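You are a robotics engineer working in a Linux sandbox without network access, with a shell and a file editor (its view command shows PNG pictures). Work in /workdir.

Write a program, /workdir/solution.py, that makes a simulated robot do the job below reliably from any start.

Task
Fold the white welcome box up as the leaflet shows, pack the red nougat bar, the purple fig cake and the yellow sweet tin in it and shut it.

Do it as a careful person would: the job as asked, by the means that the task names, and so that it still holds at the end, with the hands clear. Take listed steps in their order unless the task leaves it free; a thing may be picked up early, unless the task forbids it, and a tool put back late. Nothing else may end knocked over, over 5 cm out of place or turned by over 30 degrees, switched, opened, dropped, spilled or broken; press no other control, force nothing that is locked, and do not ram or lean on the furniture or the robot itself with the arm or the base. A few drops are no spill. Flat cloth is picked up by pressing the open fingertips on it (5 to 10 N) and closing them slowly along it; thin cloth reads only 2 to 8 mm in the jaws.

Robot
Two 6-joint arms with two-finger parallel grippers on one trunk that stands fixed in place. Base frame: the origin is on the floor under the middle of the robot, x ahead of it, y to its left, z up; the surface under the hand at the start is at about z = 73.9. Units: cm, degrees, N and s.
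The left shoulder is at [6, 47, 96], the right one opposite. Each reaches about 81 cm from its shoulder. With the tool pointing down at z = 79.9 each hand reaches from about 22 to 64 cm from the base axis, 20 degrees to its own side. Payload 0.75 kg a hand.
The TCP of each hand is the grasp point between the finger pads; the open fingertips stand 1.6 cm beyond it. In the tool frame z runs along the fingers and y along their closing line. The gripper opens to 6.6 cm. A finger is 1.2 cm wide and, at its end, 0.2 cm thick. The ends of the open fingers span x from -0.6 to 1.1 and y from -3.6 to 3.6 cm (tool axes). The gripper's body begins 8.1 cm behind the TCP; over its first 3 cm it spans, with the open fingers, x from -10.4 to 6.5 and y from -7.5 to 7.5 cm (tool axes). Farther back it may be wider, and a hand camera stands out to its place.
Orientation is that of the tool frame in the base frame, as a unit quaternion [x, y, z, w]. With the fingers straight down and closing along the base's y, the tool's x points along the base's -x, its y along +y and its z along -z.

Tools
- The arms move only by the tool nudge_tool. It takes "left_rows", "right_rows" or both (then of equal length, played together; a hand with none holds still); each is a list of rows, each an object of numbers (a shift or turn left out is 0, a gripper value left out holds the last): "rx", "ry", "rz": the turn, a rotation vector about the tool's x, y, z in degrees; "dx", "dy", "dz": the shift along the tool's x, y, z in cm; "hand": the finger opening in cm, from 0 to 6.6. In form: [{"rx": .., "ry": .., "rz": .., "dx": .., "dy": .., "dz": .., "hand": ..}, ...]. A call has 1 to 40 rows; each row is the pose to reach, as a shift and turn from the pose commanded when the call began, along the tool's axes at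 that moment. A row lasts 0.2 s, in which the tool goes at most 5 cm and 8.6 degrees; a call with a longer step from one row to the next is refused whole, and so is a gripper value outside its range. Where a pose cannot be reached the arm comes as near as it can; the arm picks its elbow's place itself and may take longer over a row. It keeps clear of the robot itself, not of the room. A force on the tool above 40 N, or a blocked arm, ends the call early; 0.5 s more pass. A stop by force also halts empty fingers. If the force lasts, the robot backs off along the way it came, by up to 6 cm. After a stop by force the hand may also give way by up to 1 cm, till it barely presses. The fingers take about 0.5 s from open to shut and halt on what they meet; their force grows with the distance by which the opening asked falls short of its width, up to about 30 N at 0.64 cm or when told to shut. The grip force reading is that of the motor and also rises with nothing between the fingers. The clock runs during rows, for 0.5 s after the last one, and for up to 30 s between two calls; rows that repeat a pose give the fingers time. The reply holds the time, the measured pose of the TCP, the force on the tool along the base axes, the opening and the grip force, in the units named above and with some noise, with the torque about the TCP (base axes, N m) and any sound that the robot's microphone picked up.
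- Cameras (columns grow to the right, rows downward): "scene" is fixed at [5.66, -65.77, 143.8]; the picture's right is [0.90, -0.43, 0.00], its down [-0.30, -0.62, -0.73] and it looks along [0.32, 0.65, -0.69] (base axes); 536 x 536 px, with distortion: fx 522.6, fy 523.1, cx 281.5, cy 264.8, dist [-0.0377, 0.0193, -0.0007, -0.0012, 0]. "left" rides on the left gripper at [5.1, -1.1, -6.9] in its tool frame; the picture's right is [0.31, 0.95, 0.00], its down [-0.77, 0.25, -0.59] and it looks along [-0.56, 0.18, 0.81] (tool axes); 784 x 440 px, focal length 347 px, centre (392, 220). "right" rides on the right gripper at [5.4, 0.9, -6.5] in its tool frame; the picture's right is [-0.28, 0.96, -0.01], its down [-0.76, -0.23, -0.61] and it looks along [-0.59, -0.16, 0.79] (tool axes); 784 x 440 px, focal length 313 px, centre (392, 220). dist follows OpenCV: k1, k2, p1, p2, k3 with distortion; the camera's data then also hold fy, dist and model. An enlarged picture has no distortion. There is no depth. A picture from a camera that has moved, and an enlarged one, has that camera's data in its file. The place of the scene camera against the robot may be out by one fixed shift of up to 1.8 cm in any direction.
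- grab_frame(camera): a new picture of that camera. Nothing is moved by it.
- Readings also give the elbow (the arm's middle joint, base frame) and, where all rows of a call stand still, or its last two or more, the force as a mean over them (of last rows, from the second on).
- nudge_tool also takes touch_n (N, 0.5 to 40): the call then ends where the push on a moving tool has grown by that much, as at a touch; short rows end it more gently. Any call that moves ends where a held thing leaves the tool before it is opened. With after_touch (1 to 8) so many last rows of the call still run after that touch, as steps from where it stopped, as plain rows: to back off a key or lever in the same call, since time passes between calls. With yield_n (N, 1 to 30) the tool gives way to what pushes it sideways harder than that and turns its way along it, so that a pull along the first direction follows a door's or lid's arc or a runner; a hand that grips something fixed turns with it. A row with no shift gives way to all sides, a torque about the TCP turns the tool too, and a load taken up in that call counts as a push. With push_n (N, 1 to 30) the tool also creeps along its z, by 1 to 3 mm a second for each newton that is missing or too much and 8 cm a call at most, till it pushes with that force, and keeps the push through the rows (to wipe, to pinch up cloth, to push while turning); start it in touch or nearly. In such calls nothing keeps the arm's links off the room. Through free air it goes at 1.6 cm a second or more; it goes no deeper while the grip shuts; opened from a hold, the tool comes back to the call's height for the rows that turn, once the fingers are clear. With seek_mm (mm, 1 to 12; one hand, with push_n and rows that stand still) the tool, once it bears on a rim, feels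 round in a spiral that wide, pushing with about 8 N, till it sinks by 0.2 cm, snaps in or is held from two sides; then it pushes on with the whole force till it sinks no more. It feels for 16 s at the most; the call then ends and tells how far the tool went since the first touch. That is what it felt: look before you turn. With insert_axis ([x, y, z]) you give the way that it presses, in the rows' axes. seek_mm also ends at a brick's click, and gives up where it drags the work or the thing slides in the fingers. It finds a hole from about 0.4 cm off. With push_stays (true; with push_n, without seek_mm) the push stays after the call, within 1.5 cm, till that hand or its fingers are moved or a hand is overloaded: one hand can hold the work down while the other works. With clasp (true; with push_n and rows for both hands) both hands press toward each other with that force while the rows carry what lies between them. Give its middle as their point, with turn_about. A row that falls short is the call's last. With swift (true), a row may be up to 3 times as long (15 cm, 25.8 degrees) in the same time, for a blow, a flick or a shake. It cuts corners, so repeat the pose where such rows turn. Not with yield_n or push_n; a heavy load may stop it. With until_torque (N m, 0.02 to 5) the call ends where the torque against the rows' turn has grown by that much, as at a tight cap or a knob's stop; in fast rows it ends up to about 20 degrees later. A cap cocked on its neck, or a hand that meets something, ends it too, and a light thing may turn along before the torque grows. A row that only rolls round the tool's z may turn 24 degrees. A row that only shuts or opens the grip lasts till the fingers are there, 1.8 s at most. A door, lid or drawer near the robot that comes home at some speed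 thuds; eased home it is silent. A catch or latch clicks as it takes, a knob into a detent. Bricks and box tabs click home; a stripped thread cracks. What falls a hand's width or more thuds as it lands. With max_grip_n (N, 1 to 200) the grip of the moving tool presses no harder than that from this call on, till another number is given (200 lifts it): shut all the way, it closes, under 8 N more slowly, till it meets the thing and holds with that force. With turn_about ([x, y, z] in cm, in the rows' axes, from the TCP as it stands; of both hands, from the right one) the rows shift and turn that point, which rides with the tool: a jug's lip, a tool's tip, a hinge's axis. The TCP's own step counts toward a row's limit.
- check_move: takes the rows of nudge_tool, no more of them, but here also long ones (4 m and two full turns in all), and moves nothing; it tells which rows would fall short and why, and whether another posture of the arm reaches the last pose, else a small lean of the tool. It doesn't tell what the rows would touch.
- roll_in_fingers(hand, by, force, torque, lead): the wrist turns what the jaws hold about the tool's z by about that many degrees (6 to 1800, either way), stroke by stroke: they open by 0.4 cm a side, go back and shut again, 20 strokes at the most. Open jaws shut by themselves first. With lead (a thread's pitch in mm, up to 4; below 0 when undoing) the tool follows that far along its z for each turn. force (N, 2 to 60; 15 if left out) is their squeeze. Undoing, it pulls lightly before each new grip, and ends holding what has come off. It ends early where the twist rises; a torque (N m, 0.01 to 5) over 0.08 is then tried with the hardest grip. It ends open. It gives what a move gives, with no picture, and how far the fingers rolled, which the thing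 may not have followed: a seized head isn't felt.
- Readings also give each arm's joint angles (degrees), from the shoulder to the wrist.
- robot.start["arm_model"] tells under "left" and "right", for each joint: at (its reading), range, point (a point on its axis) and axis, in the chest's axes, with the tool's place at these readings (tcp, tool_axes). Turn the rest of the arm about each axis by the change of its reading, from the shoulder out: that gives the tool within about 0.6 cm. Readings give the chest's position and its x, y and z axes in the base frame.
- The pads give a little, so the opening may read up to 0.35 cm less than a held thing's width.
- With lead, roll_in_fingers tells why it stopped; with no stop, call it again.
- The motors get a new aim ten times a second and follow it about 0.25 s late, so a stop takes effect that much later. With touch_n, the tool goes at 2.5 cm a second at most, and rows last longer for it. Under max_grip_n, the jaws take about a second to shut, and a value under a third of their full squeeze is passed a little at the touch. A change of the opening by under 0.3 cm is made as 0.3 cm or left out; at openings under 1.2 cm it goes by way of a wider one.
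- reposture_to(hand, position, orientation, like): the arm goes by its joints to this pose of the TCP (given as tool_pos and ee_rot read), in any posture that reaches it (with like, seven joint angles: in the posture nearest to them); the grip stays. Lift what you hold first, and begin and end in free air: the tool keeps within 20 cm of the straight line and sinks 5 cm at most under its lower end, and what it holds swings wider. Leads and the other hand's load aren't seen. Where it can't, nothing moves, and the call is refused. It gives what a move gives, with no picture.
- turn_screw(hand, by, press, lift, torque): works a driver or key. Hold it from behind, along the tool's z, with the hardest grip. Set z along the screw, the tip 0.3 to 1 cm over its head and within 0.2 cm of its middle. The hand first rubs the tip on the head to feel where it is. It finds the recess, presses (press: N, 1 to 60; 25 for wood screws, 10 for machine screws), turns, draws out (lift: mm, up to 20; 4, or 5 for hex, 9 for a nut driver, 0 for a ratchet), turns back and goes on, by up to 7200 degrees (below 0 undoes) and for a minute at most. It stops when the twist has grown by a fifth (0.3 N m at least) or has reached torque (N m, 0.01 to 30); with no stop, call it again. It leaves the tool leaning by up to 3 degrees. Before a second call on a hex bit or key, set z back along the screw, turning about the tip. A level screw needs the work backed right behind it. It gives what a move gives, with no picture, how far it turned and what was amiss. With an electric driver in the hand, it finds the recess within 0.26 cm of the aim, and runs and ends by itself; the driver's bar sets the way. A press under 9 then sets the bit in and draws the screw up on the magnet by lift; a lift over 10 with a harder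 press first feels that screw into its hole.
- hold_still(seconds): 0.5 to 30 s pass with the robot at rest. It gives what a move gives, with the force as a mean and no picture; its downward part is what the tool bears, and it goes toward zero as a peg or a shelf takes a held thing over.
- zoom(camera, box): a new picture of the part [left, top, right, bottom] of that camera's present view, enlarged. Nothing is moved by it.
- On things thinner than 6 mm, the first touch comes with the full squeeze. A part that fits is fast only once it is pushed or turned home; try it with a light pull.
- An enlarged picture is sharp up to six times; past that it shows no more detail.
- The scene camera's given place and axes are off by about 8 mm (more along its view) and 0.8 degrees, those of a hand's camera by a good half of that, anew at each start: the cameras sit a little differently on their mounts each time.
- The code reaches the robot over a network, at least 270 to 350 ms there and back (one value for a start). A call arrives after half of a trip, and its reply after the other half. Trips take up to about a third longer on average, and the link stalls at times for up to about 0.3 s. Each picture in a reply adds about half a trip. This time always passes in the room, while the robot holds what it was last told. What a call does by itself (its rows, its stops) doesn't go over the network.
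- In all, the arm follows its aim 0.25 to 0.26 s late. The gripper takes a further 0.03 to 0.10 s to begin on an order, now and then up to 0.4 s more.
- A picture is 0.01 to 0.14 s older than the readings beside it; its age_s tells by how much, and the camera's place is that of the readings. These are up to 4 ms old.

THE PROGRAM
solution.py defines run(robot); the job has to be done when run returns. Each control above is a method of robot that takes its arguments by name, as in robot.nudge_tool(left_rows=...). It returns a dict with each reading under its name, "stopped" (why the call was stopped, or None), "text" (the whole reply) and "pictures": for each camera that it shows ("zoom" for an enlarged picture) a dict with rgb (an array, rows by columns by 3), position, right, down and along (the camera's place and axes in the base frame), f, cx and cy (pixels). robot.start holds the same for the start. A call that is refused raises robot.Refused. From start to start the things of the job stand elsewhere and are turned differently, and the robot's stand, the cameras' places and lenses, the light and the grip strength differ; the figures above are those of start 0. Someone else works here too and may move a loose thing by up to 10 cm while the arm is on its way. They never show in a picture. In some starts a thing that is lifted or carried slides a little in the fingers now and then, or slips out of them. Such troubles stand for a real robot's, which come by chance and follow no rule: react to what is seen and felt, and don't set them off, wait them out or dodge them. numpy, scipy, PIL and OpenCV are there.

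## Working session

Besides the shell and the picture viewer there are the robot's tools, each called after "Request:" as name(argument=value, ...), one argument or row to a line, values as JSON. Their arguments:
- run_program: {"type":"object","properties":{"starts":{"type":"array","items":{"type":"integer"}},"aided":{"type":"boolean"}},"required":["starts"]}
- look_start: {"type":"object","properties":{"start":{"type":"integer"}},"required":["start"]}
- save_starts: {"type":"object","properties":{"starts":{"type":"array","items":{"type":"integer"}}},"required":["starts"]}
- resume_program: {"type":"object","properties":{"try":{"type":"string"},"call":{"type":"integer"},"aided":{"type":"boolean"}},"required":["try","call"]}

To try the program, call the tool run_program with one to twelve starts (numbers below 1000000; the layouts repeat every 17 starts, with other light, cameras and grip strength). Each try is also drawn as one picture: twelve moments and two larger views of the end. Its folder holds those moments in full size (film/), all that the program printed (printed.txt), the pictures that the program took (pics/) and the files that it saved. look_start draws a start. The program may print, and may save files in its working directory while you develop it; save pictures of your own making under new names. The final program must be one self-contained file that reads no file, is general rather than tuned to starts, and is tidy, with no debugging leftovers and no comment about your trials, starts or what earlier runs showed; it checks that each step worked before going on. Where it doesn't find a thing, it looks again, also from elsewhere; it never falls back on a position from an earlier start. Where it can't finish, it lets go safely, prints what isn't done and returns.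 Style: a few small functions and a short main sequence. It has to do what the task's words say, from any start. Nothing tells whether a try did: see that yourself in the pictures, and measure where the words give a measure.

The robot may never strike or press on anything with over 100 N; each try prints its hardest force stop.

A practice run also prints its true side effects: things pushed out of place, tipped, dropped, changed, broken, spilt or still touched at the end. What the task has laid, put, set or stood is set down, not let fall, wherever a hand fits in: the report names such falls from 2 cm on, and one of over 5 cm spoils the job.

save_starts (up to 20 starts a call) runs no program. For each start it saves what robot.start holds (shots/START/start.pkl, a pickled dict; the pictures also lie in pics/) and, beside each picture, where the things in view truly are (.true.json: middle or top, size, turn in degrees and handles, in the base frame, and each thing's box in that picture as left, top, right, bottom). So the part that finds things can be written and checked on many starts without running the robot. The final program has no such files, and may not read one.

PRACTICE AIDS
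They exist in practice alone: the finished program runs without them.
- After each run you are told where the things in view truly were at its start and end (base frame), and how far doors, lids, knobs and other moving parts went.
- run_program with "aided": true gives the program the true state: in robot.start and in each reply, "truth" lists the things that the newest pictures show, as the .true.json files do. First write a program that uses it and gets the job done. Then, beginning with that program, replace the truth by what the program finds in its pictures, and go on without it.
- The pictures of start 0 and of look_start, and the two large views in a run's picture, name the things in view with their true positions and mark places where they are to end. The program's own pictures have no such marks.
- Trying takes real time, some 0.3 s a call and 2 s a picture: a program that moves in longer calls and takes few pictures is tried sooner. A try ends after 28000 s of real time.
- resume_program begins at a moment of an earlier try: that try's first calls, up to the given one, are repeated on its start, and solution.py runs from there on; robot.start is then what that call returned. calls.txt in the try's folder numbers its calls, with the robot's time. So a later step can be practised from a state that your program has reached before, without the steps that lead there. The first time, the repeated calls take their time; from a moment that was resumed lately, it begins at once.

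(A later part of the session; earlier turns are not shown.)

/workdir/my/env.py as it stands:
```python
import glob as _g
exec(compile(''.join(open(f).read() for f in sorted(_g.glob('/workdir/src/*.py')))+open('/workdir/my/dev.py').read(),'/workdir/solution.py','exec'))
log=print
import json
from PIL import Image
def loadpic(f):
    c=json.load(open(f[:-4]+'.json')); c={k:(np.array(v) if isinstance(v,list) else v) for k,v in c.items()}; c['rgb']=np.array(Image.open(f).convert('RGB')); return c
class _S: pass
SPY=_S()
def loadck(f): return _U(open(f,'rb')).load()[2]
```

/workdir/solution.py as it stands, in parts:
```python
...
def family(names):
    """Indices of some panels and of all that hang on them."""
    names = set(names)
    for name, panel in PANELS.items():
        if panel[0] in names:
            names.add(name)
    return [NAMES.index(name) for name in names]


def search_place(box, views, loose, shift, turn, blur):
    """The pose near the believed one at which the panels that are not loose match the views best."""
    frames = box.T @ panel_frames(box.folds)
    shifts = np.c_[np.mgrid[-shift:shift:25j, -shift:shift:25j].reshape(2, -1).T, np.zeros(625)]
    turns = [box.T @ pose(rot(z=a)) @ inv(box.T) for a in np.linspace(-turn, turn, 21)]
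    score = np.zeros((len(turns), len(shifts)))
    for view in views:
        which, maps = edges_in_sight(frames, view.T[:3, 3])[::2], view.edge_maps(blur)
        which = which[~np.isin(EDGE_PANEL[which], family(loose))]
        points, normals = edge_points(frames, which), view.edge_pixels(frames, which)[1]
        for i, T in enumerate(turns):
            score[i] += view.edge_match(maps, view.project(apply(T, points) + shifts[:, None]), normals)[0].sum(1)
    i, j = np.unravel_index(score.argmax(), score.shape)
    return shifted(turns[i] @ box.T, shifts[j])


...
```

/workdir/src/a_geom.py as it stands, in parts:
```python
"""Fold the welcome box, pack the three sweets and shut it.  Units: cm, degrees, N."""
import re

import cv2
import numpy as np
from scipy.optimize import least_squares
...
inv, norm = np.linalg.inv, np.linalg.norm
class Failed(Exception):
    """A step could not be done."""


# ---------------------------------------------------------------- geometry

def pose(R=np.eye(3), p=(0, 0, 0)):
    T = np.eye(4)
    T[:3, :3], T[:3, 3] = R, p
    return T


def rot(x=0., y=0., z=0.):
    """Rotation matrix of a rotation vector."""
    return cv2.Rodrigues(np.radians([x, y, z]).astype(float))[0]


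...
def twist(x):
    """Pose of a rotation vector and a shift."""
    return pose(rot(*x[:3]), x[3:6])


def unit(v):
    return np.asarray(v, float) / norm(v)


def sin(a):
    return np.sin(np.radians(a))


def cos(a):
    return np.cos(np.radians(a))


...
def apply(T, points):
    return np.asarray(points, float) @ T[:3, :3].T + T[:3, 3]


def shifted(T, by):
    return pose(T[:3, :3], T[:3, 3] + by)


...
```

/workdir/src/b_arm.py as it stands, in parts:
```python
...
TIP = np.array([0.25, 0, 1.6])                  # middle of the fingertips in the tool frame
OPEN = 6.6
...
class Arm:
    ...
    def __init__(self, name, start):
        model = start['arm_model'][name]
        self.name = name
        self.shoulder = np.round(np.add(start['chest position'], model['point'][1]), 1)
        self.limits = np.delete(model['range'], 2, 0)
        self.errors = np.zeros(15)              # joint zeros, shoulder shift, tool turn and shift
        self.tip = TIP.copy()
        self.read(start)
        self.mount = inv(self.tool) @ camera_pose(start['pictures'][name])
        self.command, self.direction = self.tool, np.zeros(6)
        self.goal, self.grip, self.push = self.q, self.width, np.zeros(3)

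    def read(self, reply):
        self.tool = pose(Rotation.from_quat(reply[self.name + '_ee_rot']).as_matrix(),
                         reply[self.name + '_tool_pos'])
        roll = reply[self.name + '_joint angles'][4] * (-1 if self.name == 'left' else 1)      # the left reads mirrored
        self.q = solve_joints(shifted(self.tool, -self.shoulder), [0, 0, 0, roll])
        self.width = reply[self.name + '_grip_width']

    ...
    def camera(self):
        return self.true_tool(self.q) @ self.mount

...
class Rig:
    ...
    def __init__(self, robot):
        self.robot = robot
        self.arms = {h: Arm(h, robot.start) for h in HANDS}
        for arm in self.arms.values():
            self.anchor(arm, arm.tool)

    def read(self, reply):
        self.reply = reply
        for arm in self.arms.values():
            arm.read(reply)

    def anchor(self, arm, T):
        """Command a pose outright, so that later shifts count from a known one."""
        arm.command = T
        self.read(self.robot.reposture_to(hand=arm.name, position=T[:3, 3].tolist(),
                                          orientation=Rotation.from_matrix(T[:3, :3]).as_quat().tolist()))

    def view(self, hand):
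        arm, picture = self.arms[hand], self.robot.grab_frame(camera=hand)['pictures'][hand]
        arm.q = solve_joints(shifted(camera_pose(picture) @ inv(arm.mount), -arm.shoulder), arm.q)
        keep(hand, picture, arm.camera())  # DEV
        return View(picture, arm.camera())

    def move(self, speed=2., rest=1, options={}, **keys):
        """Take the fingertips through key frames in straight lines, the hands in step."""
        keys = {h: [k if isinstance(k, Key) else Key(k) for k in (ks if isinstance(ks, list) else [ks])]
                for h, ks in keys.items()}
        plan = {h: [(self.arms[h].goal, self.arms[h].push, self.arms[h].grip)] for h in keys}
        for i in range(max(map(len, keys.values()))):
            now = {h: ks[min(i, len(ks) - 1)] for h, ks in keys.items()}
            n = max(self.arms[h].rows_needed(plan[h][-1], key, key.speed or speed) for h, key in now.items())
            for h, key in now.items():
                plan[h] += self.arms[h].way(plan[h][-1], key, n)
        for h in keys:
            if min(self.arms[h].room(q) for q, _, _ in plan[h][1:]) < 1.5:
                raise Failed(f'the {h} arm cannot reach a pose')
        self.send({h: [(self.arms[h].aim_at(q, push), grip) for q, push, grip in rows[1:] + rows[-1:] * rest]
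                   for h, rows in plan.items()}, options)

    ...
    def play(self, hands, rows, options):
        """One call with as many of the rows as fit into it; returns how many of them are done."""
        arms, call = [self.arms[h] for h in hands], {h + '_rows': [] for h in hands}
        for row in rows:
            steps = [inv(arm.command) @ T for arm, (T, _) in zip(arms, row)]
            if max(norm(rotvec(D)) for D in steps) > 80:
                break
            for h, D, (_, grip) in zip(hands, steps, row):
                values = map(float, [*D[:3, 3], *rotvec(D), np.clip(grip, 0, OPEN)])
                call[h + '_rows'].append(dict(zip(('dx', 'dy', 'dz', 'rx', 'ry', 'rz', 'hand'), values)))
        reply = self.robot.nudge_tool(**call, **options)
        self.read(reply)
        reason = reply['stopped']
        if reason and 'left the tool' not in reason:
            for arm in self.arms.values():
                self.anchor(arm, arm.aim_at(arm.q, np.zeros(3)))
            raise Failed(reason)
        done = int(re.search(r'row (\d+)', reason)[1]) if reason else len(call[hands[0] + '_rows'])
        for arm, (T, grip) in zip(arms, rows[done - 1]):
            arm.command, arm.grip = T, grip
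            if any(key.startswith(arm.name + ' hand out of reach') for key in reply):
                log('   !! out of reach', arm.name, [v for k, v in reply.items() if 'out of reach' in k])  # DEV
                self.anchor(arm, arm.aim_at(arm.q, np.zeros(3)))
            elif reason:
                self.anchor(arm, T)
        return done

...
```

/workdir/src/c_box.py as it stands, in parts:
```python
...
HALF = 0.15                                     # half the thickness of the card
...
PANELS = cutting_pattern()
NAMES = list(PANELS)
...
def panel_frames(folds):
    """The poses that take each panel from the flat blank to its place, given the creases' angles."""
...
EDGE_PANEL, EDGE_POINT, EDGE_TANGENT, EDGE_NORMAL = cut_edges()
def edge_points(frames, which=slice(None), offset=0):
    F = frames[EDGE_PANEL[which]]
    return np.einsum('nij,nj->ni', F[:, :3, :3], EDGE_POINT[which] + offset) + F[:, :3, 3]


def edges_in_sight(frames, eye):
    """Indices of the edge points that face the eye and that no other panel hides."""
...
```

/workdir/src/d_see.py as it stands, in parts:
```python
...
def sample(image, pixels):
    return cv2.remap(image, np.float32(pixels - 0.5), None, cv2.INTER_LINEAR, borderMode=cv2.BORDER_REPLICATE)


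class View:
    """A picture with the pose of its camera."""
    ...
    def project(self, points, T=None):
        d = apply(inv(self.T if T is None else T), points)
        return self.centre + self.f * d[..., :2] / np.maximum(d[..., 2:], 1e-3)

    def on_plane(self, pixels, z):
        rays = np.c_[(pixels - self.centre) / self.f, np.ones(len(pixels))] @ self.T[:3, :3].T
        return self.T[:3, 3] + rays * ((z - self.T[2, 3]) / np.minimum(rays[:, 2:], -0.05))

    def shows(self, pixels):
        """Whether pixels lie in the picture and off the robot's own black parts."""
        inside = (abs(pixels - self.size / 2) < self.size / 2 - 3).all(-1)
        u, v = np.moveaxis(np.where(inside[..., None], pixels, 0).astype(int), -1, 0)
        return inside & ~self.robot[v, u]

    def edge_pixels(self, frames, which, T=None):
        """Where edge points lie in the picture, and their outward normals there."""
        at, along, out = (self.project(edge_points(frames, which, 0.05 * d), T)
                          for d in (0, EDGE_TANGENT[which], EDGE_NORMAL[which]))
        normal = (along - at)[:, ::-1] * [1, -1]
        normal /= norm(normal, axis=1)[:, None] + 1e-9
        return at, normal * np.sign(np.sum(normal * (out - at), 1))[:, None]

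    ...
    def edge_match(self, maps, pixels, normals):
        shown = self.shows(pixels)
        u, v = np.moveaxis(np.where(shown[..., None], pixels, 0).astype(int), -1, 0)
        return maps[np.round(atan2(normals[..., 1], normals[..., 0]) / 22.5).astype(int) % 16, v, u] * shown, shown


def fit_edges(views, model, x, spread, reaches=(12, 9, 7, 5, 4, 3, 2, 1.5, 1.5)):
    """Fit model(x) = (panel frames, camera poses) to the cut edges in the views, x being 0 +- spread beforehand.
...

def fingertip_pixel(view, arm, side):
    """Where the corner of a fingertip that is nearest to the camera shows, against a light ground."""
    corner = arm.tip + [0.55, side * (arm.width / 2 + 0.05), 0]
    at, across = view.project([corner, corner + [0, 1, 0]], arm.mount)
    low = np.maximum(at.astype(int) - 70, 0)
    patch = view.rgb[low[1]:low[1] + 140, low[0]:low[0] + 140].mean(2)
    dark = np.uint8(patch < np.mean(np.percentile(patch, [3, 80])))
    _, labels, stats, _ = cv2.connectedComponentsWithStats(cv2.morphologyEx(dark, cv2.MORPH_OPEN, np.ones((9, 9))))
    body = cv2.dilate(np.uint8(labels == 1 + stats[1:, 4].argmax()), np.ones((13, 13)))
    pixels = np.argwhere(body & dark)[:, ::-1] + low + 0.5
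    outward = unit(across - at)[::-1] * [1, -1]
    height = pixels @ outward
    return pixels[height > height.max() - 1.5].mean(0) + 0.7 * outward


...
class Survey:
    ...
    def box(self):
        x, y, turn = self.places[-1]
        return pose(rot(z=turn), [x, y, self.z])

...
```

```bash
cd /workdir; for d in runs/063*; do echo == $d; cut -c1-170 $d/log.txt; done
```

```text
== runs/063_start0
[(array([ 44.26,  32.45, 103.68]), 6.6), (array([ 34.47,  -7.08, 100.33]), 6.6)]
~look right 1.0 [2.8  1.4  9.09] [ 1.91  5.84 -2.17]
~look right 0.98 [-1.38  0.07  1.56] [-0.55  0.8   0.64]
~look right 0.89 [ 0.23  0.61 -0.03] [-0.29  0.12  0.01]
~look right 0.95 [ 0.1  -0.02  0.02] [ 0.16 -1.08 -0.16]
~look right 0.95 [ 0.71 -0.26  0.09] [-0.37 -0.01 -0.29]
tip right [ 0.49  0.15 -1.32] [ 0.21 -0.   -0.1   0.05 -0.1  -0.05]
[-0.    0.67 -0.07 -4.55 -1.65 -0.65 -0.    0.    0.06  0.09 -0.04 -0.07 -0.38 -0.18  1.21] [array([ 30.63,  -6.91, -30.02])] 73.84912836303602
~look left 0.91 [-1.52  1.75 -3.47] [ 2.11 -0.97 -0.81]
~look left 0.92 [ 0.4   0.43 -0.24] [-0.32 -0.15  0.44]
~look left 0.9 [-0.28  0.48  0.47] [0.18 0.03 0.23]
~look left 0.85 [ 0.14 -1.03 -0.07] [ 0.22 -0.37  0.14]
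tip left [ 0.06 -0.05 -0.38] [-0.09  0.09  0.01  0.08  0.09 -0.19]
[ 0.25 -0.18  0.39  2.18  0.98  1.65  0.31 -0.65  0.04  0.07 -0.17  0.18  0.11  0.2   0.67] [array([ 29.81,  -5.92, -29.32])] 73.78528140985507
CHECKPOINT cal call 45 time 85.6
== runs/063_start1
[(array([34.53,  6.63, 98.24]), 6.59), (array([ 35.69, -21.67, 103.54]), 6.59)]
~look right 0.95 [-0.47 -1.76  1.38] [-0.21 -1.66  0.94]
~look right 0.93 [ 0.76  1.83 -0.29] [ 3.54 -0.92  0.33]
~look right 0.97 [-0.99  0.39 -0.18] [0.05 0.06 0.13]
~look right 0.97 [ 0.28 -0.03 -0.2 ] [ 0.13 -0.92 -0.06]
~look right 0.97 [ 0.21 -0.04 -0.03] [-0.34 -0.11 -0.17]
tip right [-0.31  0.21  0.56] [ 0.05 -0.12 -0.22 -1.15  0.16  1.16]
[-0.    0.51 -0.51  3.14 -1.94  2.81 -0.    0.    0.18  0.21  0.22  0.31  0.3  -0.2  -0.14] [array([ 41.24, -23.11, -16.54])] 73.39338372133533
~look left 0.96 [-1.43 -0.6   1.43] [-0.18  0.77 -0.31]
~look left 0.99 [ 0.14 -0.18  0.01] [ 0.48  0.02 -0.37]
~look left 0.95 [-0.1  -0.03 -0.05] [ 0.19 -0.02  0.4 ]
~look left 0.92 [0.19 0.51 0.02] [-0.08  0.22 -0.44]
tip left [ 0.55 -0.12 -0.41] [ 9.13 -5.42 -1.83 -8.96 -7.72 16.37]
[ 0.46  0.27 -0.11  0.87  1.12 -1.26  0.06  0.16 -0.22  0.07  0.   -0.14 -0.11  0.16 -0.12] [array([ 41.29, -23.46, -16.84])] 73.61456401463042
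CHECKPOINT cal call 45 time 84.3
== runs/063_start10
[(array([ 37.45,  18.38, 101.24]), 6.6), (array([ 36.62, -19.98,  99.61]), 6.6)]
~look right 0.97 [2.68 2.43 1.73] [-2.32  1.97 -0.34]
~look right 0.98 [ 0.31  0.67 -0.31] [0.22 0.11 0.65]
~look right 0.98 [-0.75  0.38 -0.22] [ 0.3  -0.03 -0.07]
~look right 0.95 [-0.2  -0.35 -0.29] [ 0.18 -0.38  0.07]
~look right 0.97 [ 0.29  0.16 -0.01] [-0.2   0.01 -0.11]
tip right [ 0.35 -0.31 -0.49] [ 0.51 -0.25 -0.39 -0.33 -0.13  0.54]
[-0.    0.23 -0.44 -2.31 -0.91  2.06  0.    0.    0.26  0.29  0.11  0.23 -0.45  0.35  1.  ] [array([ 47.68, -21.01,   5.52])] 73.05875163329877
~look left 0.93 [ 0.13 -0.35 -3.45] [ 1.33 -2.33  0.01]
~look left 0.91 [ 0.65 -0.47  0.09] [-0.59  0.07 -0.25]
~look left 0.93 [-0.27  0.08  0.05] [-0.15  0.06  0.23]
~look left 0.92 [ 0.17  0.06 -0.09] [ 0.03 -0.01 -0.18]
tip left [ 1.12 -0.33 -0.44] [ 1.87  0.45 -0.78 -0.17 -1.1  -0.28]
[-0.77  0.6  -0.62  3.27 -1.98 -0.85 -0.14 -0.34  0.02  0.1   0.   -0.09 -1.1   0.41  0.48] [array([ 47.7 , -20.44,   5.82])] 73.02312505442902
CHECKPOINT cal call 45 time 87.8
== runs/063_start12
[(array([34.45,  7.1 , 97.42]), 6.6), (array([ 47.66, -33.97,  96.67]), 6.6)]
~look right 0.95 [1.73 0.92 1.15] [-1.33  0.91  0.83]
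~look right 0.98 [-0.52  0.74  0.33] [ 0.38 -0.28 -0.01]
~look right 0.91 [ 0.18 -0.01  0.16] [-0.09 -0.1  -0.16]
~look right 0.98 [-0.49 -0.02 -0.01] [-0.08  0.01  0.07]
~look right 0.89 [ 0.36  0.07 -0.08] [-0.1   0.04 -0.08]
tip right [-0.43 -0.12  0.3 ] [-0.07  0.04 -0.06 -0.46  0.12  0.37]
[-0.   -0.11  0.02 -1.76 -1.51  0.54 -0.    0.    0.21  0.21  0.34  0.06  0.43  0.03  0.14] [array([ 33.28, -22.84,  19.13])] 73.25160893622964
~look left 0.97 [-0.68 -0.34 -5.58] [ 1.53 -1.16 -0.09]
~look left 0.91 [-0.46 -0.47 -0.13] [-1.04  0.02  0.26]
~look left 0.81 [-0.06  0.05 -0.52] [-0.35 -0.47  0.02]
~look left 0.81 [ 0.89  0.32 -0.35] [-0.24  0.04 -0.26]
tip left [ 1.3  -0.32 -1.56] [ 35.51 -22.69  -8.81 -25.47 -27.4   51.24]
[-0.76  0.38 -0.07  3.98 -1.96  0.6  -0.13 -0.52 -0.07 -0.57  0.28  0.07  0.12  0.72 -0.17] [array([ 33.29, -22.15,  19.43])] 73.29470961126421
CHECKPOINT cal call 45 time 85.6
== runs/063_start3
[(array([ 33.6 ,  10.7 , 100.31]), 6.59), (array([ 31.52, -16.  , 106.55]), 6.59)]
~look right 0.88 [ 0.5  -0.42  0.82] [ 0.18 -0.36 -1.53]
~look right 1.0 [-1.01 -0.16 -0.04] [0.37 0.09 0.41]
~look right 0.87 [-0.12  0.86 -0.15] [-0.21  0.38 -0.1 ]
~look right 0.99 [-0.09 -0.15 -0.07] [ 0.08 -0.71 -0.11]
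~look right 0.98 [ 0.69  0.08 -0.04] [-0.37  0.17 -0.25]
tip right [ 0.66 -0.08 -1.06] [-7.62  0.75  4.71  0.9   2.99 -1.5 ]
[-0.    0.62 -0.14 -0.61 -1.14 -0.38 -0.    0.   -0.01 -0.2   0.28 -0.04 -0.23 -0.17  0.89] [array([ 31.61, -18.56,  -9.77])] 74.13335343629015
~look left 0.87 [-0.27 -0.08 -2.5 ] [ 0.06 -0.09 -0.41]
~look left 0.84 [-0.08 -0.1  -0.17] [-0.23  0.11 -0.05]
~look left 0.87 [-0.34  0.49  0.01] [ 0.01 -0.48  0.26]
~look left 0.91 [0.76 0.11 0.06] [-0.03 -0.09 -0.45]
tip left [ 1.31 -0.   -1.6 ] [ 32.26  -5.91 -10.98 -15.   -21.94  23.92]
[-0.09  0.48  0.28  2.17 -1.09  0.73 -0.13 -0.31 -0.14 -0.   -0.16  0.08  0.13  0.3  -0.29] [array([ 31.93, -18.39, -10.18])] 74.2444235404168
CHECKPOINT cal call 45 time 91.0
== runs/063_start8
[(array([ 31.7 ,  15.65, 103.73]), 6.61), (array([ 37.21, -18.74, 102.39]), 6.61)]
~look right 0.77 [ 2.49  3.62 -0.02] [-1.4   2.36 -2.11]
~look right 0.99 [-0.16 -0.41 -0.26] [-0.17  0.11  0.48]
~look right 0.99 [-0.17  0.53 -0.17] [-0.05  0.2  -0.18]
~look right 0.98 [ 0.3  -0.6  -0.05] [ 0.06 -0.4   0.04]
~look right 0.94 [ 0.26 -0.12 -0.16] [-0.36 -0.43 -0.16]
tip right [ 0.91 -0.03 -0.71] [-0.77 -2.95  1.31  6.61 -0.44 -3.09]
[-0.    0.6   0.1  -3.53 -1.08  2.2   0.    0.   -0.04 -0.14 -0.21  0.24 -0.65  0.08  0.72] [array([ 42.84, -16.36, -35.26])] 74.2458624642
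~look left 0.93 [ 1.31  2.44 -4.82] [ 0.92 -0.94 -0.79]
~look left 0.99 [ 0.31 -0.13 -0.27] [-0.14 -0.28  0.17]
~look left 0.79 [-0.31 -0.27  0.1 ] [-0.14  0.11  0.13]
~look left 0.94 [ 0.02  0.31 -0.13] [-0.02  0.2  -0.16]
tip left [-0.01  0.34 -0.  ] [-3.38  0.07  1.57 -0.26  1.81  0.21]
[-0.53 -0.34 -0.48  0.17 -1.22  3.77 -0.03 -0.1  -0.34 -0.05 -0.09  0.42 -0.03 -0.43  0.46] [array([ 42.63, -15.98, -34.76])] 74.57640919102035
CHECKPOINT cal call 45 time 85.7
```

```bash
cd /workdir && python3 - <<'E'
import json,glob,os
o={}
for s in sorted(map(int,os.listdir('/workdir/shots'))):
    t={}
    for f in glob.glob(f'/workdir/shots/{s}/pics/*.true.json'):
        for x in json.load(open(f))['things']: t[x['name']]=x
    o.setdefault(s%17,[]).append((s,t['white welcome box']['centre'][:2]))
print([v for v in o.values() if len({tuple(c) for _,c in v})>1])
E
cat >> my/env.py <<'E'
def loadviews(d):
    """(call, hand, picture, camera pose) of a run"""
    pics={}
    for f in sorted(_g.glob(d+'/pics/*.json')):
        c=json.load(open(f)); pics.setdefault(tuple(np.round(c['position'],2)),[]).append(f[:-5]+'.png')
    for k in pics: pics[k]=[f for f in pics[k] if '/000_' not in f]
    out=[]
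    for l in open(d+'/views.txt'):
        w=l.split(); v=np.array(w[2:],float); fs=pics.get(tuple(np.round(v[1:4],2)))
        if fs: out.append((int(w[0]),w[1],fs.pop(0),np.r_[v[4:].reshape(3,4),[[0,0,0,1]]]))
    return out
def mont(ims,cols,w,name='my/m.png'):
    ims=[Image.fromarray(np.uint8(i)) if not isinstance(i,Image.Image) else i for i in ims]; h=int(w*ims[0].size[1]/ims[0].size[0])
    W=Image.new('RGB',(w*cols,h*((len(ims)+cols-1)//cols)))
    for j,i in enumerate(ims): W.paste(i.resize((w,h),Image.LANCZOS),(w*(j%cols),h*(j//cols)))
    W.save('/workdir/'+name)
E
cat > my/t4.py <<'E'
exec(open('/workdir/my/env.py').read())
ims=[]
for s in (1,3,8,12):
    V=loadviews(f'runs/063_start{s}')
    ims+=[loadpic(V[i][2])['rgb'] for i in (5,6,11,12)]
mont(ims,4,392)
E
python3 my/t4.py
```

```text
[[(6, [42.3, -12.9]), (23, [37.4, -17.9])], [(7, [34.7, -16.9]), (24, [39.9, -21.7])], [(12, [32.3, -22.4]), (29, [37.6, -17.7]), (46, [37.6, -17.7])]]
```

View /workdir/my/m.png

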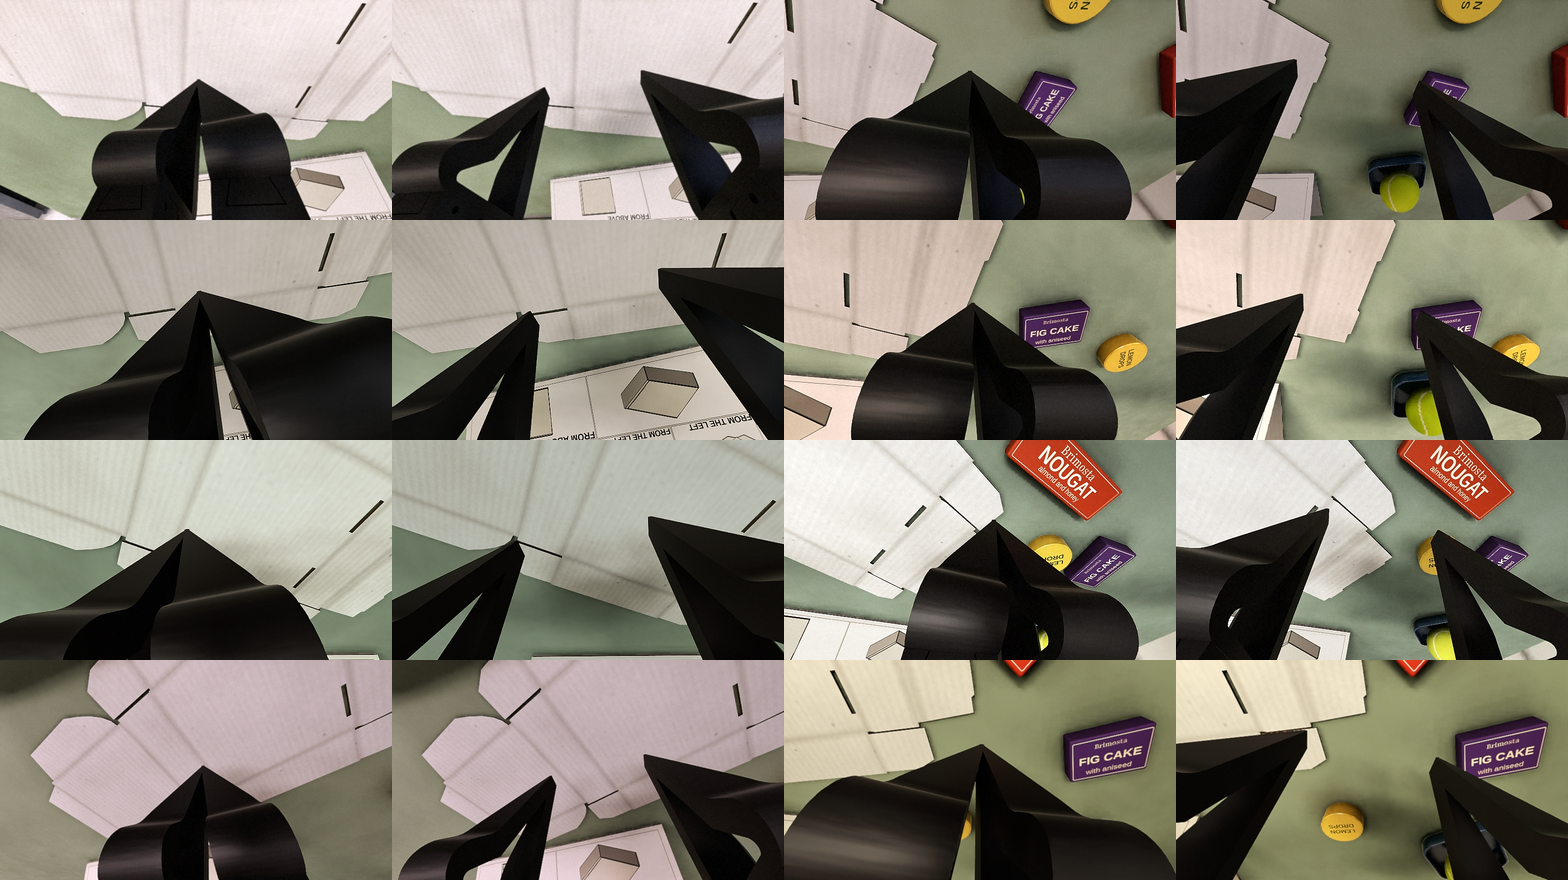

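```bash
cd /workdir && cat > my/t4.py <<'E'
exec(open('/workdir/my/env.py').read())
ims=[]
for s in (0,1,3,8,10,12):
    V=loadviews(f'runs/063_start{s}'); rig,sv=loadck(f'runs/063_start{s}/ck_cal.pkl')
    for h,idx in (('right',(0,1,2,3,4)),('left',(7,8,9,10))):
        arm=rig.arms[h]; old=arm.tip; arm.tip=TIP.copy(); arm.width=6.6
        vs=[View(loadpic(V[i][2]),V[i][3]) for i in idx]; view=vs[0]; view.rgb=np.max([v.rgb for v in vs],0)
        corners=np.array([[.55,k*3.35,0] for k in (-1,1)]); px=np.array([fingertip_pixel(view,arm,k) for k in (-1,1)])
        fit=least_squares(lambda tip:(view.project(corners+tip,arm.mount)-px).ravel(),TIP); print(s,h,round(view.f),fit.x-TIP,old-TIP,fit.fun,arm.mount[:3,3],arm.mount[:3,2])
    grid=np.stack([*np.mgrid[75:10:-.2,65:-15:-.2],np.full((325,400),sv.z)],-1); out=np.zeros((325,400,3))
    for v in V[-3:][::-1]:
        view=View(loadpic(v[2]),v[3]); px=view.project(grid); k=view.shows(px); out[k]=sample(view.rgb,px)[k]
    out[25::50]=255; out[:,25::50]=255
    ims.append(out)
mont(ims,3,400)
E
python3 my/t4.py
```

```text
0 right 313 [ 0.49  0.15 -1.33] [ 0.49  0.15 -1.32] [-0.05 -0.2   0.04  0.17] [ 5.41  0.81 -6.5 ] [-0.59 -0.16  0.79]
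0 left 347 [ 0.06 -0.04 -0.39] [ 0.06 -0.05 -0.38] [-0.05  0.17  0.06 -0.2 ] [ 5.12 -1.33 -6.92] [-0.56  0.18  0.81]
1 right 307 [-0.33  0.2   0.59] [-0.31  0.21  0.56] [-0.2  -1.22  0.18  1.11] [ 5.35  1.31 -6.92] [-0.63 -0.15  0.77]
1 left 348 [ 0.08 -0.24  0.15] [0. 0. 0.] [ 0.12 -0.67 -0.14  0.77] [ 5.06 -1.34 -6.57] [-0.61  0.2   0.76]
3 right 343 [ 0.35  0.05 -0.52] [0. 0. 0.] [-0.44 -1.38  0.39  1.23] [ 4.84  0.59 -6.55] [-0.61 -0.14  0.78]
3 left 366 [-0.08 -0.29  0.5 ] [0. 0. 0.] [ 0.07 -0.48 -0.08  0.54] [ 5.45 -1.53 -6.75] [-0.58  0.18  0.79]
8 right 372 [ 0.82 -0.03 -0.7 ] [0. 0. 0.] [-0.1  -0.57  0.09  0.51] [ 5.46  1.67 -7.06] [-0.53 -0.16  0.83]
8 left 342 [-0.18  0.47  0.29] [0. 0. 0.] [ 0.02 -0.1  -0.02  0.11] [ 5.43 -1.43 -6.78] [-0.63  0.14  0.76]
10 right 327 [ 0.35 -0.31 -0.49] [ 0.35 -0.31 -0.49] [-0.14 -0.57  0.12  0.52] [ 5.81  0.93 -6.97] [-0.59 -0.13  0.79]
10 left 326 [ 1.08 -0.35 -0.33] [ 1.12 -0.33 -0.44] [-0.02  0.08  0.02 -0.1 ] [ 4.95 -0.86 -6.44] [-0.59  0.21  0.78]
12 right 304 [-0.43 -0.12  0.3 ] [-0.43 -0.12  0.3 ] [-0.1  -0.44  0.09  0.39] [ 5.56  1.19 -7.1 ] [-0.51 -0.18  0.84]
12 left 369 [-0.01 -0.79 -0.06] [0. 0. 0.] [-0.08  0.4   0.09 -0.43] [ 4.62 -1.41 -6.69] [-0.54  0.09  0.84]
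```

View /workdir/my/m.png

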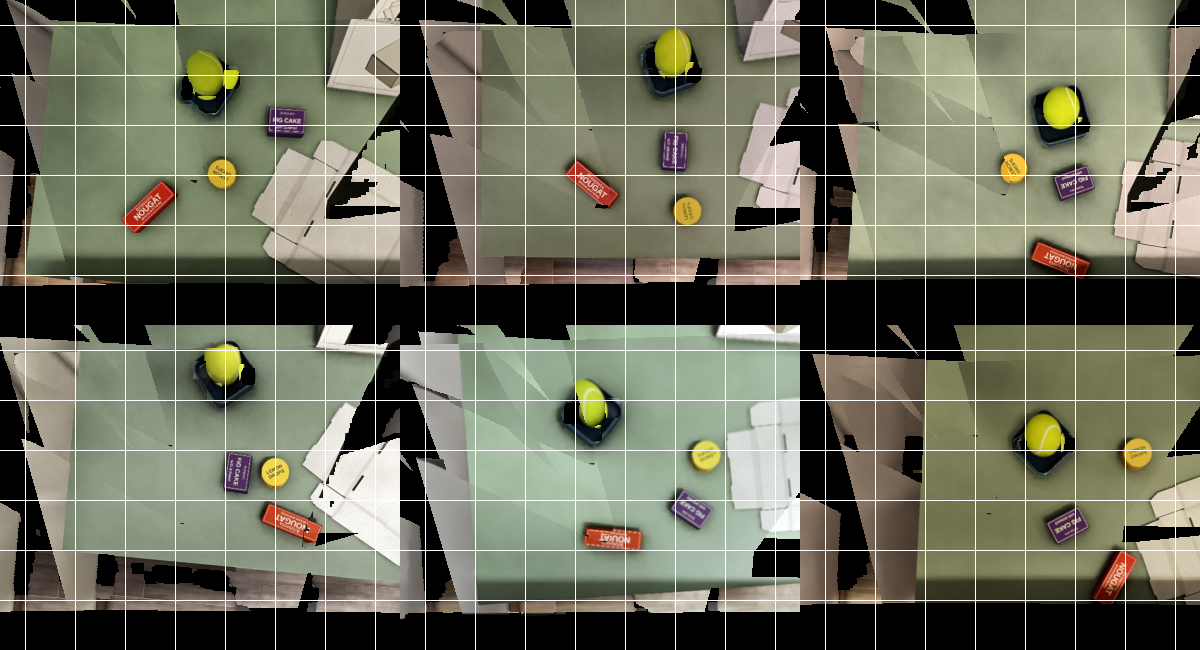

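```bash
cd /workdir && cat runs/05*/log.txt runs/06*/log.txt | grep '!!' | cut -c1-170 | sed 's/!! [0-9]*//' | sort | uniq -c | sort -rn | head -12; for r in 054 055; do sed -n '/^def main/,/^CK=/p' runs/${r}_start11/solution.py | grep -v '^CK=' | cut -c1-230 | head -18; done
```

```text
      1    out of reach right ["row 11 (row 11: the arm would meet the robot's body; short by 0.8 cm and 0.0 degrees)"]
      1    out of reach left ["row 5 (row 5: the arm would meet the robot's body; short by 0.4 cm and 0.0 degrees)"]
      1    out of reach left ["row 1 (row 1: the arm would meet the robot's body; short by 0.9 cm and 1.0 degrees)"]
      1     stopped in row 9 (left hand): the held thing left the tool; the commanded pose is now the measured one
      1     stopped in row 8 (left hand): the held thing left the tool; the commanded pose is now the measured one
      1     stopped in row 11 (right hand): the force on the tool passed its limit at 40 N (the readings are from after the stop); the commanded pose is now the measured on
      1     heard: click, click
def main(robot):
    rig,sv,box=restore(); GAUGE[0]=np.array([-.54,0,0])
    def st(): truth(); show(rig, box.T, ['left']); log(rig.reply['left_grip_force'])
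    def key(y,z,grip,force=0): return Key(box.T@pose(aim(-UP,[-1,0,0]),[1,y,z]),grip,-force*UP)
    rig.move(speed=.4,left=[key(7.8,2,2.5)]*3+[key(7.8,.8,2.5)]); st()
    rig.move(speed=.4,rest=5,left=key(8.2,.9,.3)); st()
    for f in (8,14,20):
        rig.move(speed=.4,rest=8,left=key(8.2,.7,.5,f)); st()
    rig.move(rest=2, left=[key(8.2,.8,.5), key(8,1,3)]); st()
    leave_side(rig, box, 'right', -1)
    rig.move(left=key(8,8,3))
    for h in HANDS: withdraw(rig,box,h)
    sense(rig,box)
    checkpoint('front',(rig,sv,box))

def main(robot):
    rig,sv,box=restore(); GAUGE[0]=np.array([-.54,0,0])
    box.folds.update({'side+':90,'side-':90})
    T=box.T@pose(aim(-UP,[0,1,0]),[0,8.2,5.3])
    rig.travel('left',[shifted(T,UP)],OPEN,box.level(9))
    for f in (8,16,24):
        rig.move(speed=.3,rest=3,left=Key(T,push=-f*UP)); truth(); show(rig,box.T,['left'])
    rig.move(left=shifted(T,2*UP)); truth()
    held=take_front(rig,box)
    checkpoint('held',(rig,sv,box))
    for name,x,along,length,facing in (('wing+',31.5,-23,4.43,-1),('wing-',39,-23,4.43,1),('flap',36,0,4.27,-1)):
        box.T=pose(p=[x,-5,box.T[2,3]]); rig.move(speed=1,left=held(0))
        sense(rig,box)
        overfold(rig,box,name,along,length,facing,160,held)
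        sense(rig,box,{name:80})
        overfold(rig,box,name,along,length,facing,170)
        withdraw(rig,box,'right'); sense(rig,box,{name:90})
    checkpoint('lid',(rig,sv,box))
```

```bash
cd /workdir && python3 - <<'E'
p='src/a_geom.py'; s=open(p).read()
s=s.replace('''import re

import cv2''','''import re
from itertools import product

import cv2''').replace('''    """A step could not be done."""
''','''    """A step could not be done."""


class Stopped(Failed):
    """A move was cut short."""
''')
open(p,'w').write(s)
p='src/b_arm.py'; s=open(p).read()
s=s.replace("""        arm.command = T
        self.read(self.robot.reposture_to(hand=arm.name, position=T[:3, 3].tolist(),
                                          orientation=Rotation.from_matrix(T[:3, :3]).as_quat().tolist()))
""","""        try:
            self.read(self.robot.reposture_to(hand=arm.name, position=T[:3, 3].tolist(),
                                              orientation=Rotation.from_matrix(T[:3, :3]).as_quat().tolist()))
            arm.command, arm.anchored = T, True
        except self.robot.Refused:
            arm.command, arm.anchored = arm.tool, False
""").replace("            elif reason:\n","            elif reason or not arm.anchored:\n").replace("raise Failed(","raise Stopped(")
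s=s.replace("""        self.robot = robot
""","""        self.robot, self.clicks = robot, 0
""").replace("""        self.reply = reply
""","""        self.reply = reply  # DEV
        self.clicks += ''.join(re.findall('heard.*', reply['text'])).count('click')
""").replace("""        self.tip = TIP.copy()
""","""        self.tip, self.brightest = TIP.copy(), 0
""").replace("""        return View(picture, arm.camera())
""","""        return View(picture, arm.camera())
""")
open(p,'w').write(s)

p='src/d_see.py'; s=open(p).read()
s=s[:s.index('def fingertip_pixel')]
open(p,'w').write(s)
E
cat > src/e_track.py <<'E'
def find_fingertips(view, brightest, arm):
    """The middle of the open fingertips in the tool frame, from what stays dark in all of a hand's views."""
    corners, found = np.array([[0.55, side * (OPEN / 2 + 0.05), 0] for side in (-1, 1)]), []
    for corner in corners + TIP:
        at, across = view.project([corner, corner + [0, 1, 0]], arm.mount)
        low = np.maximum(at.astype(int) - 70, 0)
        patch = brightest[low[1]:low[1] + 140, low[0]:low[0] + 140]
        dark = np.uint8(patch < np.mean(np.percentile(patch, [3, 80])))
        _, labels, stats, _ = cv2.connectedComponentsWithStats(cv2.morphologyEx(dark, cv2.MORPH_OPEN, np.ones((9, 9))))
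        body = cv2.dilate(np.uint8(labels == 1 + stats[1:, 4].argmax()), np.ones((13, 13)))
        pixels, outward = np.argwhere(body & dark)[:, ::-1] + low + 0.5, unit(across - at)[::-1] * [1, -1]
        found.append(pixels[pixels @ outward > max(pixels @ outward) - 1.5].mean(0) + 0.7 * outward)
    fit = least_squares(lambda tip: (view.project(corners + tip, arm.mount) - found).ravel(), TIP)
    log('tip', arm.name, fit.x - TIP, fit.fun)  # DEV
    return fit.x if abs(fit.fun).max() < 3 and norm(fit.x - TIP) < 3 else None


def family(names):
    """Indices of some panels and of all that hang on them."""
    names = set(names)
    for name, panel in PANELS.items():
        if panel[0] in names:
            names.add(name)
    return [NAMES.index(name) for name in names]


def search_place(box, views, loose, shift, turn, blur):
    """The pose near the believed one at which the panels that are not loose match the views best."""
    frames = box.T @ panel_frames(box.folds)
    shifts = np.c_[np.mgrid[-shift:shift:31j, -shift:shift:31j].reshape(2, -1).T, np.zeros(31 * 31)]
    turns = [box.T @ pose(rot(z=a)) @ inv(box.T) for a in np.linspace(-turn, turn, 25)]
    score = np.zeros((len(turns), len(shifts)))
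    for view in views:
        which, maps = edges_in_sight(frames, view.T[:3, 3])[::2], view.edge_maps(blur)
        which = which[~np.isin(EDGE_PANEL[which], family(loose))]
        points, normals = edge_points(frames, which), view.edge_pixels(frames, which)[1]
        for i, T in enumerate(turns):
            score[i] += view.edge_match(maps, view.project(apply(T, points) + shifts[:, None]), normals)[0].sum(1)
    i, j = np.unravel_index(score.argmax(), score.shape)
    return shifted(turns[i] @ box.T, shifts[j])


def likeliest(box, views, choices):
    """Of some sets of crease angles, the one at which the box matches the views best."""
    maps = [view.edge_maps(3) for view in views]

    def score(folds):
        frames, total = box.T @ panel_frames({**box.folds, **folds}), 0
        for view, edge_maps in zip(views, maps):
            match, shown = view.edge_match(edge_maps, *view.edge_pixels(frames, edges_in_sight(frames, view.T[:3, 3])))
            total += match.sum() - 0.2 * shown.sum()
        return total

    return max(choices, key=score)


def fit_box(box, views, loose):
    """Fit the box's pose and creases closely; returns the share of its edges that fits."""
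    start, folds, n = box.T, np.array(list(box.folds.values())), len(box.folds)

    def state(x):
        return start @ pose(rot(z=x[2]), [x[0], x[1], 0]), dict(zip(box.folds, folds + x[3:3 + n]))

    def model(x):
        T, angles = state(x)
        return T @ panel_frames(angles), [view.T @ twist(e) for view, e in zip(views, x[3 + n:].reshape(-1, 6))]

    spread = [1, 1, 3] + [10 if name in loose else 0.5 if box.folds[name] > 2 else 0.03 for name in box.folds]
    spread += [0.15, 0.15, 0.15, 0.1, 0.1, 0.1] * len(views)
    x, _, share = fit_edges(views, model, np.zeros(len(spread)), spread, (7, 5, 4, 3, 2, 1.5, 1.5))
    box.T, box.folds = state(x)
    return share


def track(box, views, loose):
    """Bring the box up to date; loose gives the range of each crease that may have changed.  True if it fits."""
    before = box.T, dict(box.folds)
    for far in (False, True):
        if far:
            box.T = search_place(box, views, loose, 13, 40, 6)
        box.T = search_place(box, views, loose, 3.5, 12, 3)
        for name, (low, high) in loose.items():
            box.folds.update(likeliest(box, views, [{name: a} for a in range(low, high + 1, 3)]))
        share = fit_box(box, views, loose)
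        seen(box, share, loose)  # DEV
        if share > 0.45:
            return True
        box.T, box.folds = before[0], dict(before[1])
    return False


def find_sweet(view, sweet, z):
    """The pose of a sweet that lies at about some height, fitted to its outline; None unless it shows well."""
    mask = cv2.inRange(np.dstack([view.warm, view.green]), *sweet.colour)
    mask = cv2.morphologyEx(cv2.medianBlur(mask, 3), cv2.MORPH_CLOSE, np.ones((7, 7)))
    hulls = [cv2.convexHull(c)[:, 0] for c in cv2.findContours(mask, cv2.RETR_EXTERNAL, cv2.CHAIN_APPROX_SIMPLE)[0]]

    def outline(x):
        pixels = view.project(apply(pose(rot(z=x[3]), x[:3]), sweet.corners))
        pixels = pixels[cv2.convexHull(np.float32(pixels), returnPoints=False)[:, 0]]
        return pixels, np.roll(pixels, -1, 0) - pixels

    def misfit(x, rim):
        corners, sides = outline(x)
        normals = sides[:, ::-1] * [1, -1] / norm(sides, axis=1)[:, None]
        return np.r_[np.sum((rim[:, None] - corners) * normals, 2).max(1), (x[2] - z) * 25]

    for hull in sorted((h for h in hulls if cv2.contourArea(h) > 400), key=cv2.contourArea, reverse=True)[:3]:
        rim = np.concatenate([np.linspace(a, b, round(norm(b - a) / 2), False) for a, b in zip(hull, np.roll(hull, -1, 0))])
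        rim = rim[view.shows(rim)] + 0.5
        middle, (a, b), turn = cv2.minAreaRect(np.float32(view.on_plane(hull, z + 1.5)[:, :2]))
        fit = least_squares(misfit, [*middle, z, turn + 90 * (b > a)], args=(rim,))
        miss = np.percentile(abs(fit.fun), 85) * norm(fit.x[:3] - view.T[:3, 3]) / view.f
        shown = 2 * len(rim) / norm(outline(fit.x)[1], axis=1).sum()
        log('~  sweet', sweet.name, fit.x - [0, 0, z, 0], round(miss, 2), round(shown, 2))  # DEV
        if miss < 0.3 and shown > 0.6 and abs(fit.x[2] - z) < 1:
            return pose(rot(z=fit.x[3]), fit.x[:3])
    return None


def bare_table(views, z):
    """Points on the left half of the table's plane, and how far bare table extends round each."""
    grid = np.stack([*np.mgrid[15:70:0.5, 0:65:0.5], np.full((110, 130), z)], -1)
    middle, bare = norm(grid[..., :2] - [42, 25], axis=2) < 13, np.zeros(grid.shape[:2], bool)
    for view in views:
        pixels = view.project(grid)
        shown = view.shows(pixels)
        colour = sample(cv2.blur(np.dstack([view.green, view.warm]), (3, 3)), pixels)
        if (shown & middle).any():
            bare |= shown & (abs(colour - np.median(colour[shown & middle], 0)) < [0.045, 0.15]).all(2)
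    bare = cv2.medianBlur(np.uint8(np.pad(bare[1:-1, 1:-1], 1)), 3)
    return grid, cv2.distanceTransform(bare, cv2.DIST_L2, 5) / 2


E
cat > src/g_sweets.py <<'E'


# ---------------------------------------------------------------- the sweets

class Sweet:
    """A thing to pack: its size, the bounds of its warmth and greenness, and its place in the box."""

    def __init__(self, name, length, width, colour, berth):
        self.name, self.length, self.width, self.colour = name, length, width, colour
        self.berth = pose(rot(z=berth[2]), [*berth[:2], HALF])
        self.turns = range(0, 360, 15 if length == width else 180)
        ring = [(cos(a), sin(a)) for a in self.turns] if length == width else list(product((-1, 1), (-1, 1)))
        self.corners = np.array([(x * length / 2, y * width / 2, z) for x, y in ring for z in (0, 1.95)])


SWEETS = [Sweet('red nougat bar', 11, 3.8, ((0.5, -3), (3, -0.1)), (0, -3.6, 0)),
          Sweet('purple fig cake', 7, 4.8, ((-3, -3), (0.45, -0.2)), (-2.9, 2.6, 90)),
          Sweet('yellow sweet tin', 5.4, 5.4, ((0.6, 0.15), (3, 3)), (3.3, 2.3, 0))]
E
cat > my/t4.py <<'E'
exec(open('/workdir/my/env.py').read())
ims=[]
for s in (0,1,3,8,10,12):
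    V=loadviews(f'runs/063_start{s}'); z={0:73.79,1:73.61,10:73.02,12:73.29,3:74.24,8:74.58}[s]-.15
    vs=[View(loadpic(v[2]),v[3]) for v in V[-3:]]; print('start',s)
    for sw in SWEETS:
        o=[]; log=lambda *a:o.append(' '.join(map(str,a[2:])).replace('  ',' '))
        for v in vs: o.append('OK |' if find_sweet(v,sw,z) is not None else '-- |')
        print(sw.name[:3],*o)
    g,d=bare_table(vs,z); ims.append(np.dstack([np.clip(d*25,0,255),(d>0)*90,(d>6.3)*255])[::-1,::-1])
mont(ims,6,260)
E
python3 my/t4.py
```

```text
start 0
red [ 33.61 34.7  -0.19 133.38] 0.14 0.95 OK | [ 33.58 34.96  0.01 133.09] 0.07 0.33 -- | [ 32.92 34.83 -0.02 133.23] 0.06 0.97 OK |
pur [50.09 8.1 -0.17 86.3 ] 0.24 0.93 OK | [50.09 8.23 -0.17 87.19] 0.25 0.95 OK | -- |
yel [59.69 23.67 0.37 11.56] 1.04 0.88 [40.01 20.48 0.  46.72] 0.07 1.02 OK | [ 58.47 23.5  0.43 -12.77] 0.8 0.85 [ 40.01 20.66  0.08 135.05] 0.09 1.04 OK | [ 58.4  22.03  0.64 183.11] 1.17 1.13 -- |
start 1
red [ 37.78 19.17  0.  162.48] 0.93 0.24 -- | [38.15 26.34 -0.07 49.88] 0.08 0.82 OK | [38.3 26.85 -0.07 50.23] 0.15 0.62 OK |
pur [ 44.4  10.31 -0.15 176.24] 0.24 0.92 OK | [ 44.51 10.34 -0.22 178.15] 0.31 0.91 -- | -- |
yel [63.35 10.57 0.48 36.68] 1.09 1.04 [ 32.81  7.93 -0.01 176.73] 0.09 0.99 OK | [ 62.35 10.29  0.46 161.16] 0.87 1.05 [32.84 7.91 -0.  64.47] 0.06 0.32 -- | [32.98 8.66 -0.01 75.57] 0.15 0.43 [ 63.3  10.49  0.01 164.4 ] 0.34 0.28 -- |
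start 3
red [23.17 13.11 0.04 68.16] 0.1 0.86 OK | -- | [22.97 13.78 -0.22 67.44] 0.3 0.84 -- |
pur [ 38.26 10.55 -0.21 108.97] 0.25 0.93 OK | [ 38.22 10.43 -0.25 110.76] 0.23 0.87 OK | [ 38.21 10.87  0.  110.08] 0.09 0.33 -- |
yel [ 52.55 12.74  0.64 134.04] 0.87 1.14 [41.17 22.22 -0.02 19.72] 0.06 0.66 OK | [ 51.63 12.67  0.77 128.6 ] 0.79 1.1 [41.11 22.07 0.06 6.2 ] 0.07 1.04 OK | -- |
start 8
red [35.31 7.17 -0.1 66.9 ] 0.15 0.72 OK | [35.56 7.06 -0.05 67.75] 0.17 0.65 OK | [35.47 8.21 -0.13 67.1 ] 0.31 0.64 -- |
pur [ 45.03 17.44 -0.16 171.94] 0.26 0.91 OK | [ 45.27 17.4  -0.17 172.13] 0.23 0.94 OK | -- |
yel [ 66.26 20.26  0.15 -42.89] 0.99 0.66 [ 45.12 10.28 -0.06 137.96] 0.17 0.99 OK | [ 66.09 20.02  0.43 188.05] 0.76 1.19 [ 45.33 10.11 -0.08 176.85] 0.17 1.0 OK | [ 66.31 19.83  0.  156.55] 0.33 0.29 -- |
start 10
red [32.3 22.2 -0.06 83.71] 0.12 0.72 OK | [32.26 22.22 -0.02 83.98] 0.08 0.39 -- | [32.6 26.95 -0.16 85.2 ] 0.9 0.53 -- |
pur [37.86 7.07 -0.32 56.08] 0.43 0.87 -- | [38.  7.06 -0.51 60.08] 0.63 0.86 -- | -- |
yel [ 59.08 26.67  0.13 -14.76] 1.05 0.55 [48.36 4.37 -0.09 0.58] 0.31 0.97 -- | [48.4  4.41 -0.11 91.9 ] 0.27 0.98 OK | [ 58.07 25.89  0.54 144.46] 0.96 1.23 -- |
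start 12
red [ 24.51  2.6  0.06 151.42] 0.1 0.86 OK | -- | -- |
pur [ 34.83 11.66 -0.25 116.83] 0.34 0.92 -- | [ 34.44 11.77 -0.  117.23] 0.04 0.38 -- | [ 35.1  10.94 -0.  119.57] 0.12 0.31 -- |
yel [ 51.92 16.43  0.75 -16.37] 0.91 1.08 [ 48.76 -1.69  0.01 130.9 ] 0.12 1.02 OK | [50.96 16.19 0.98 20.24] 0.94 1.15 [48.66 -1.86 -0.01 83.32] 0.08 0.43 -- | -- |
```

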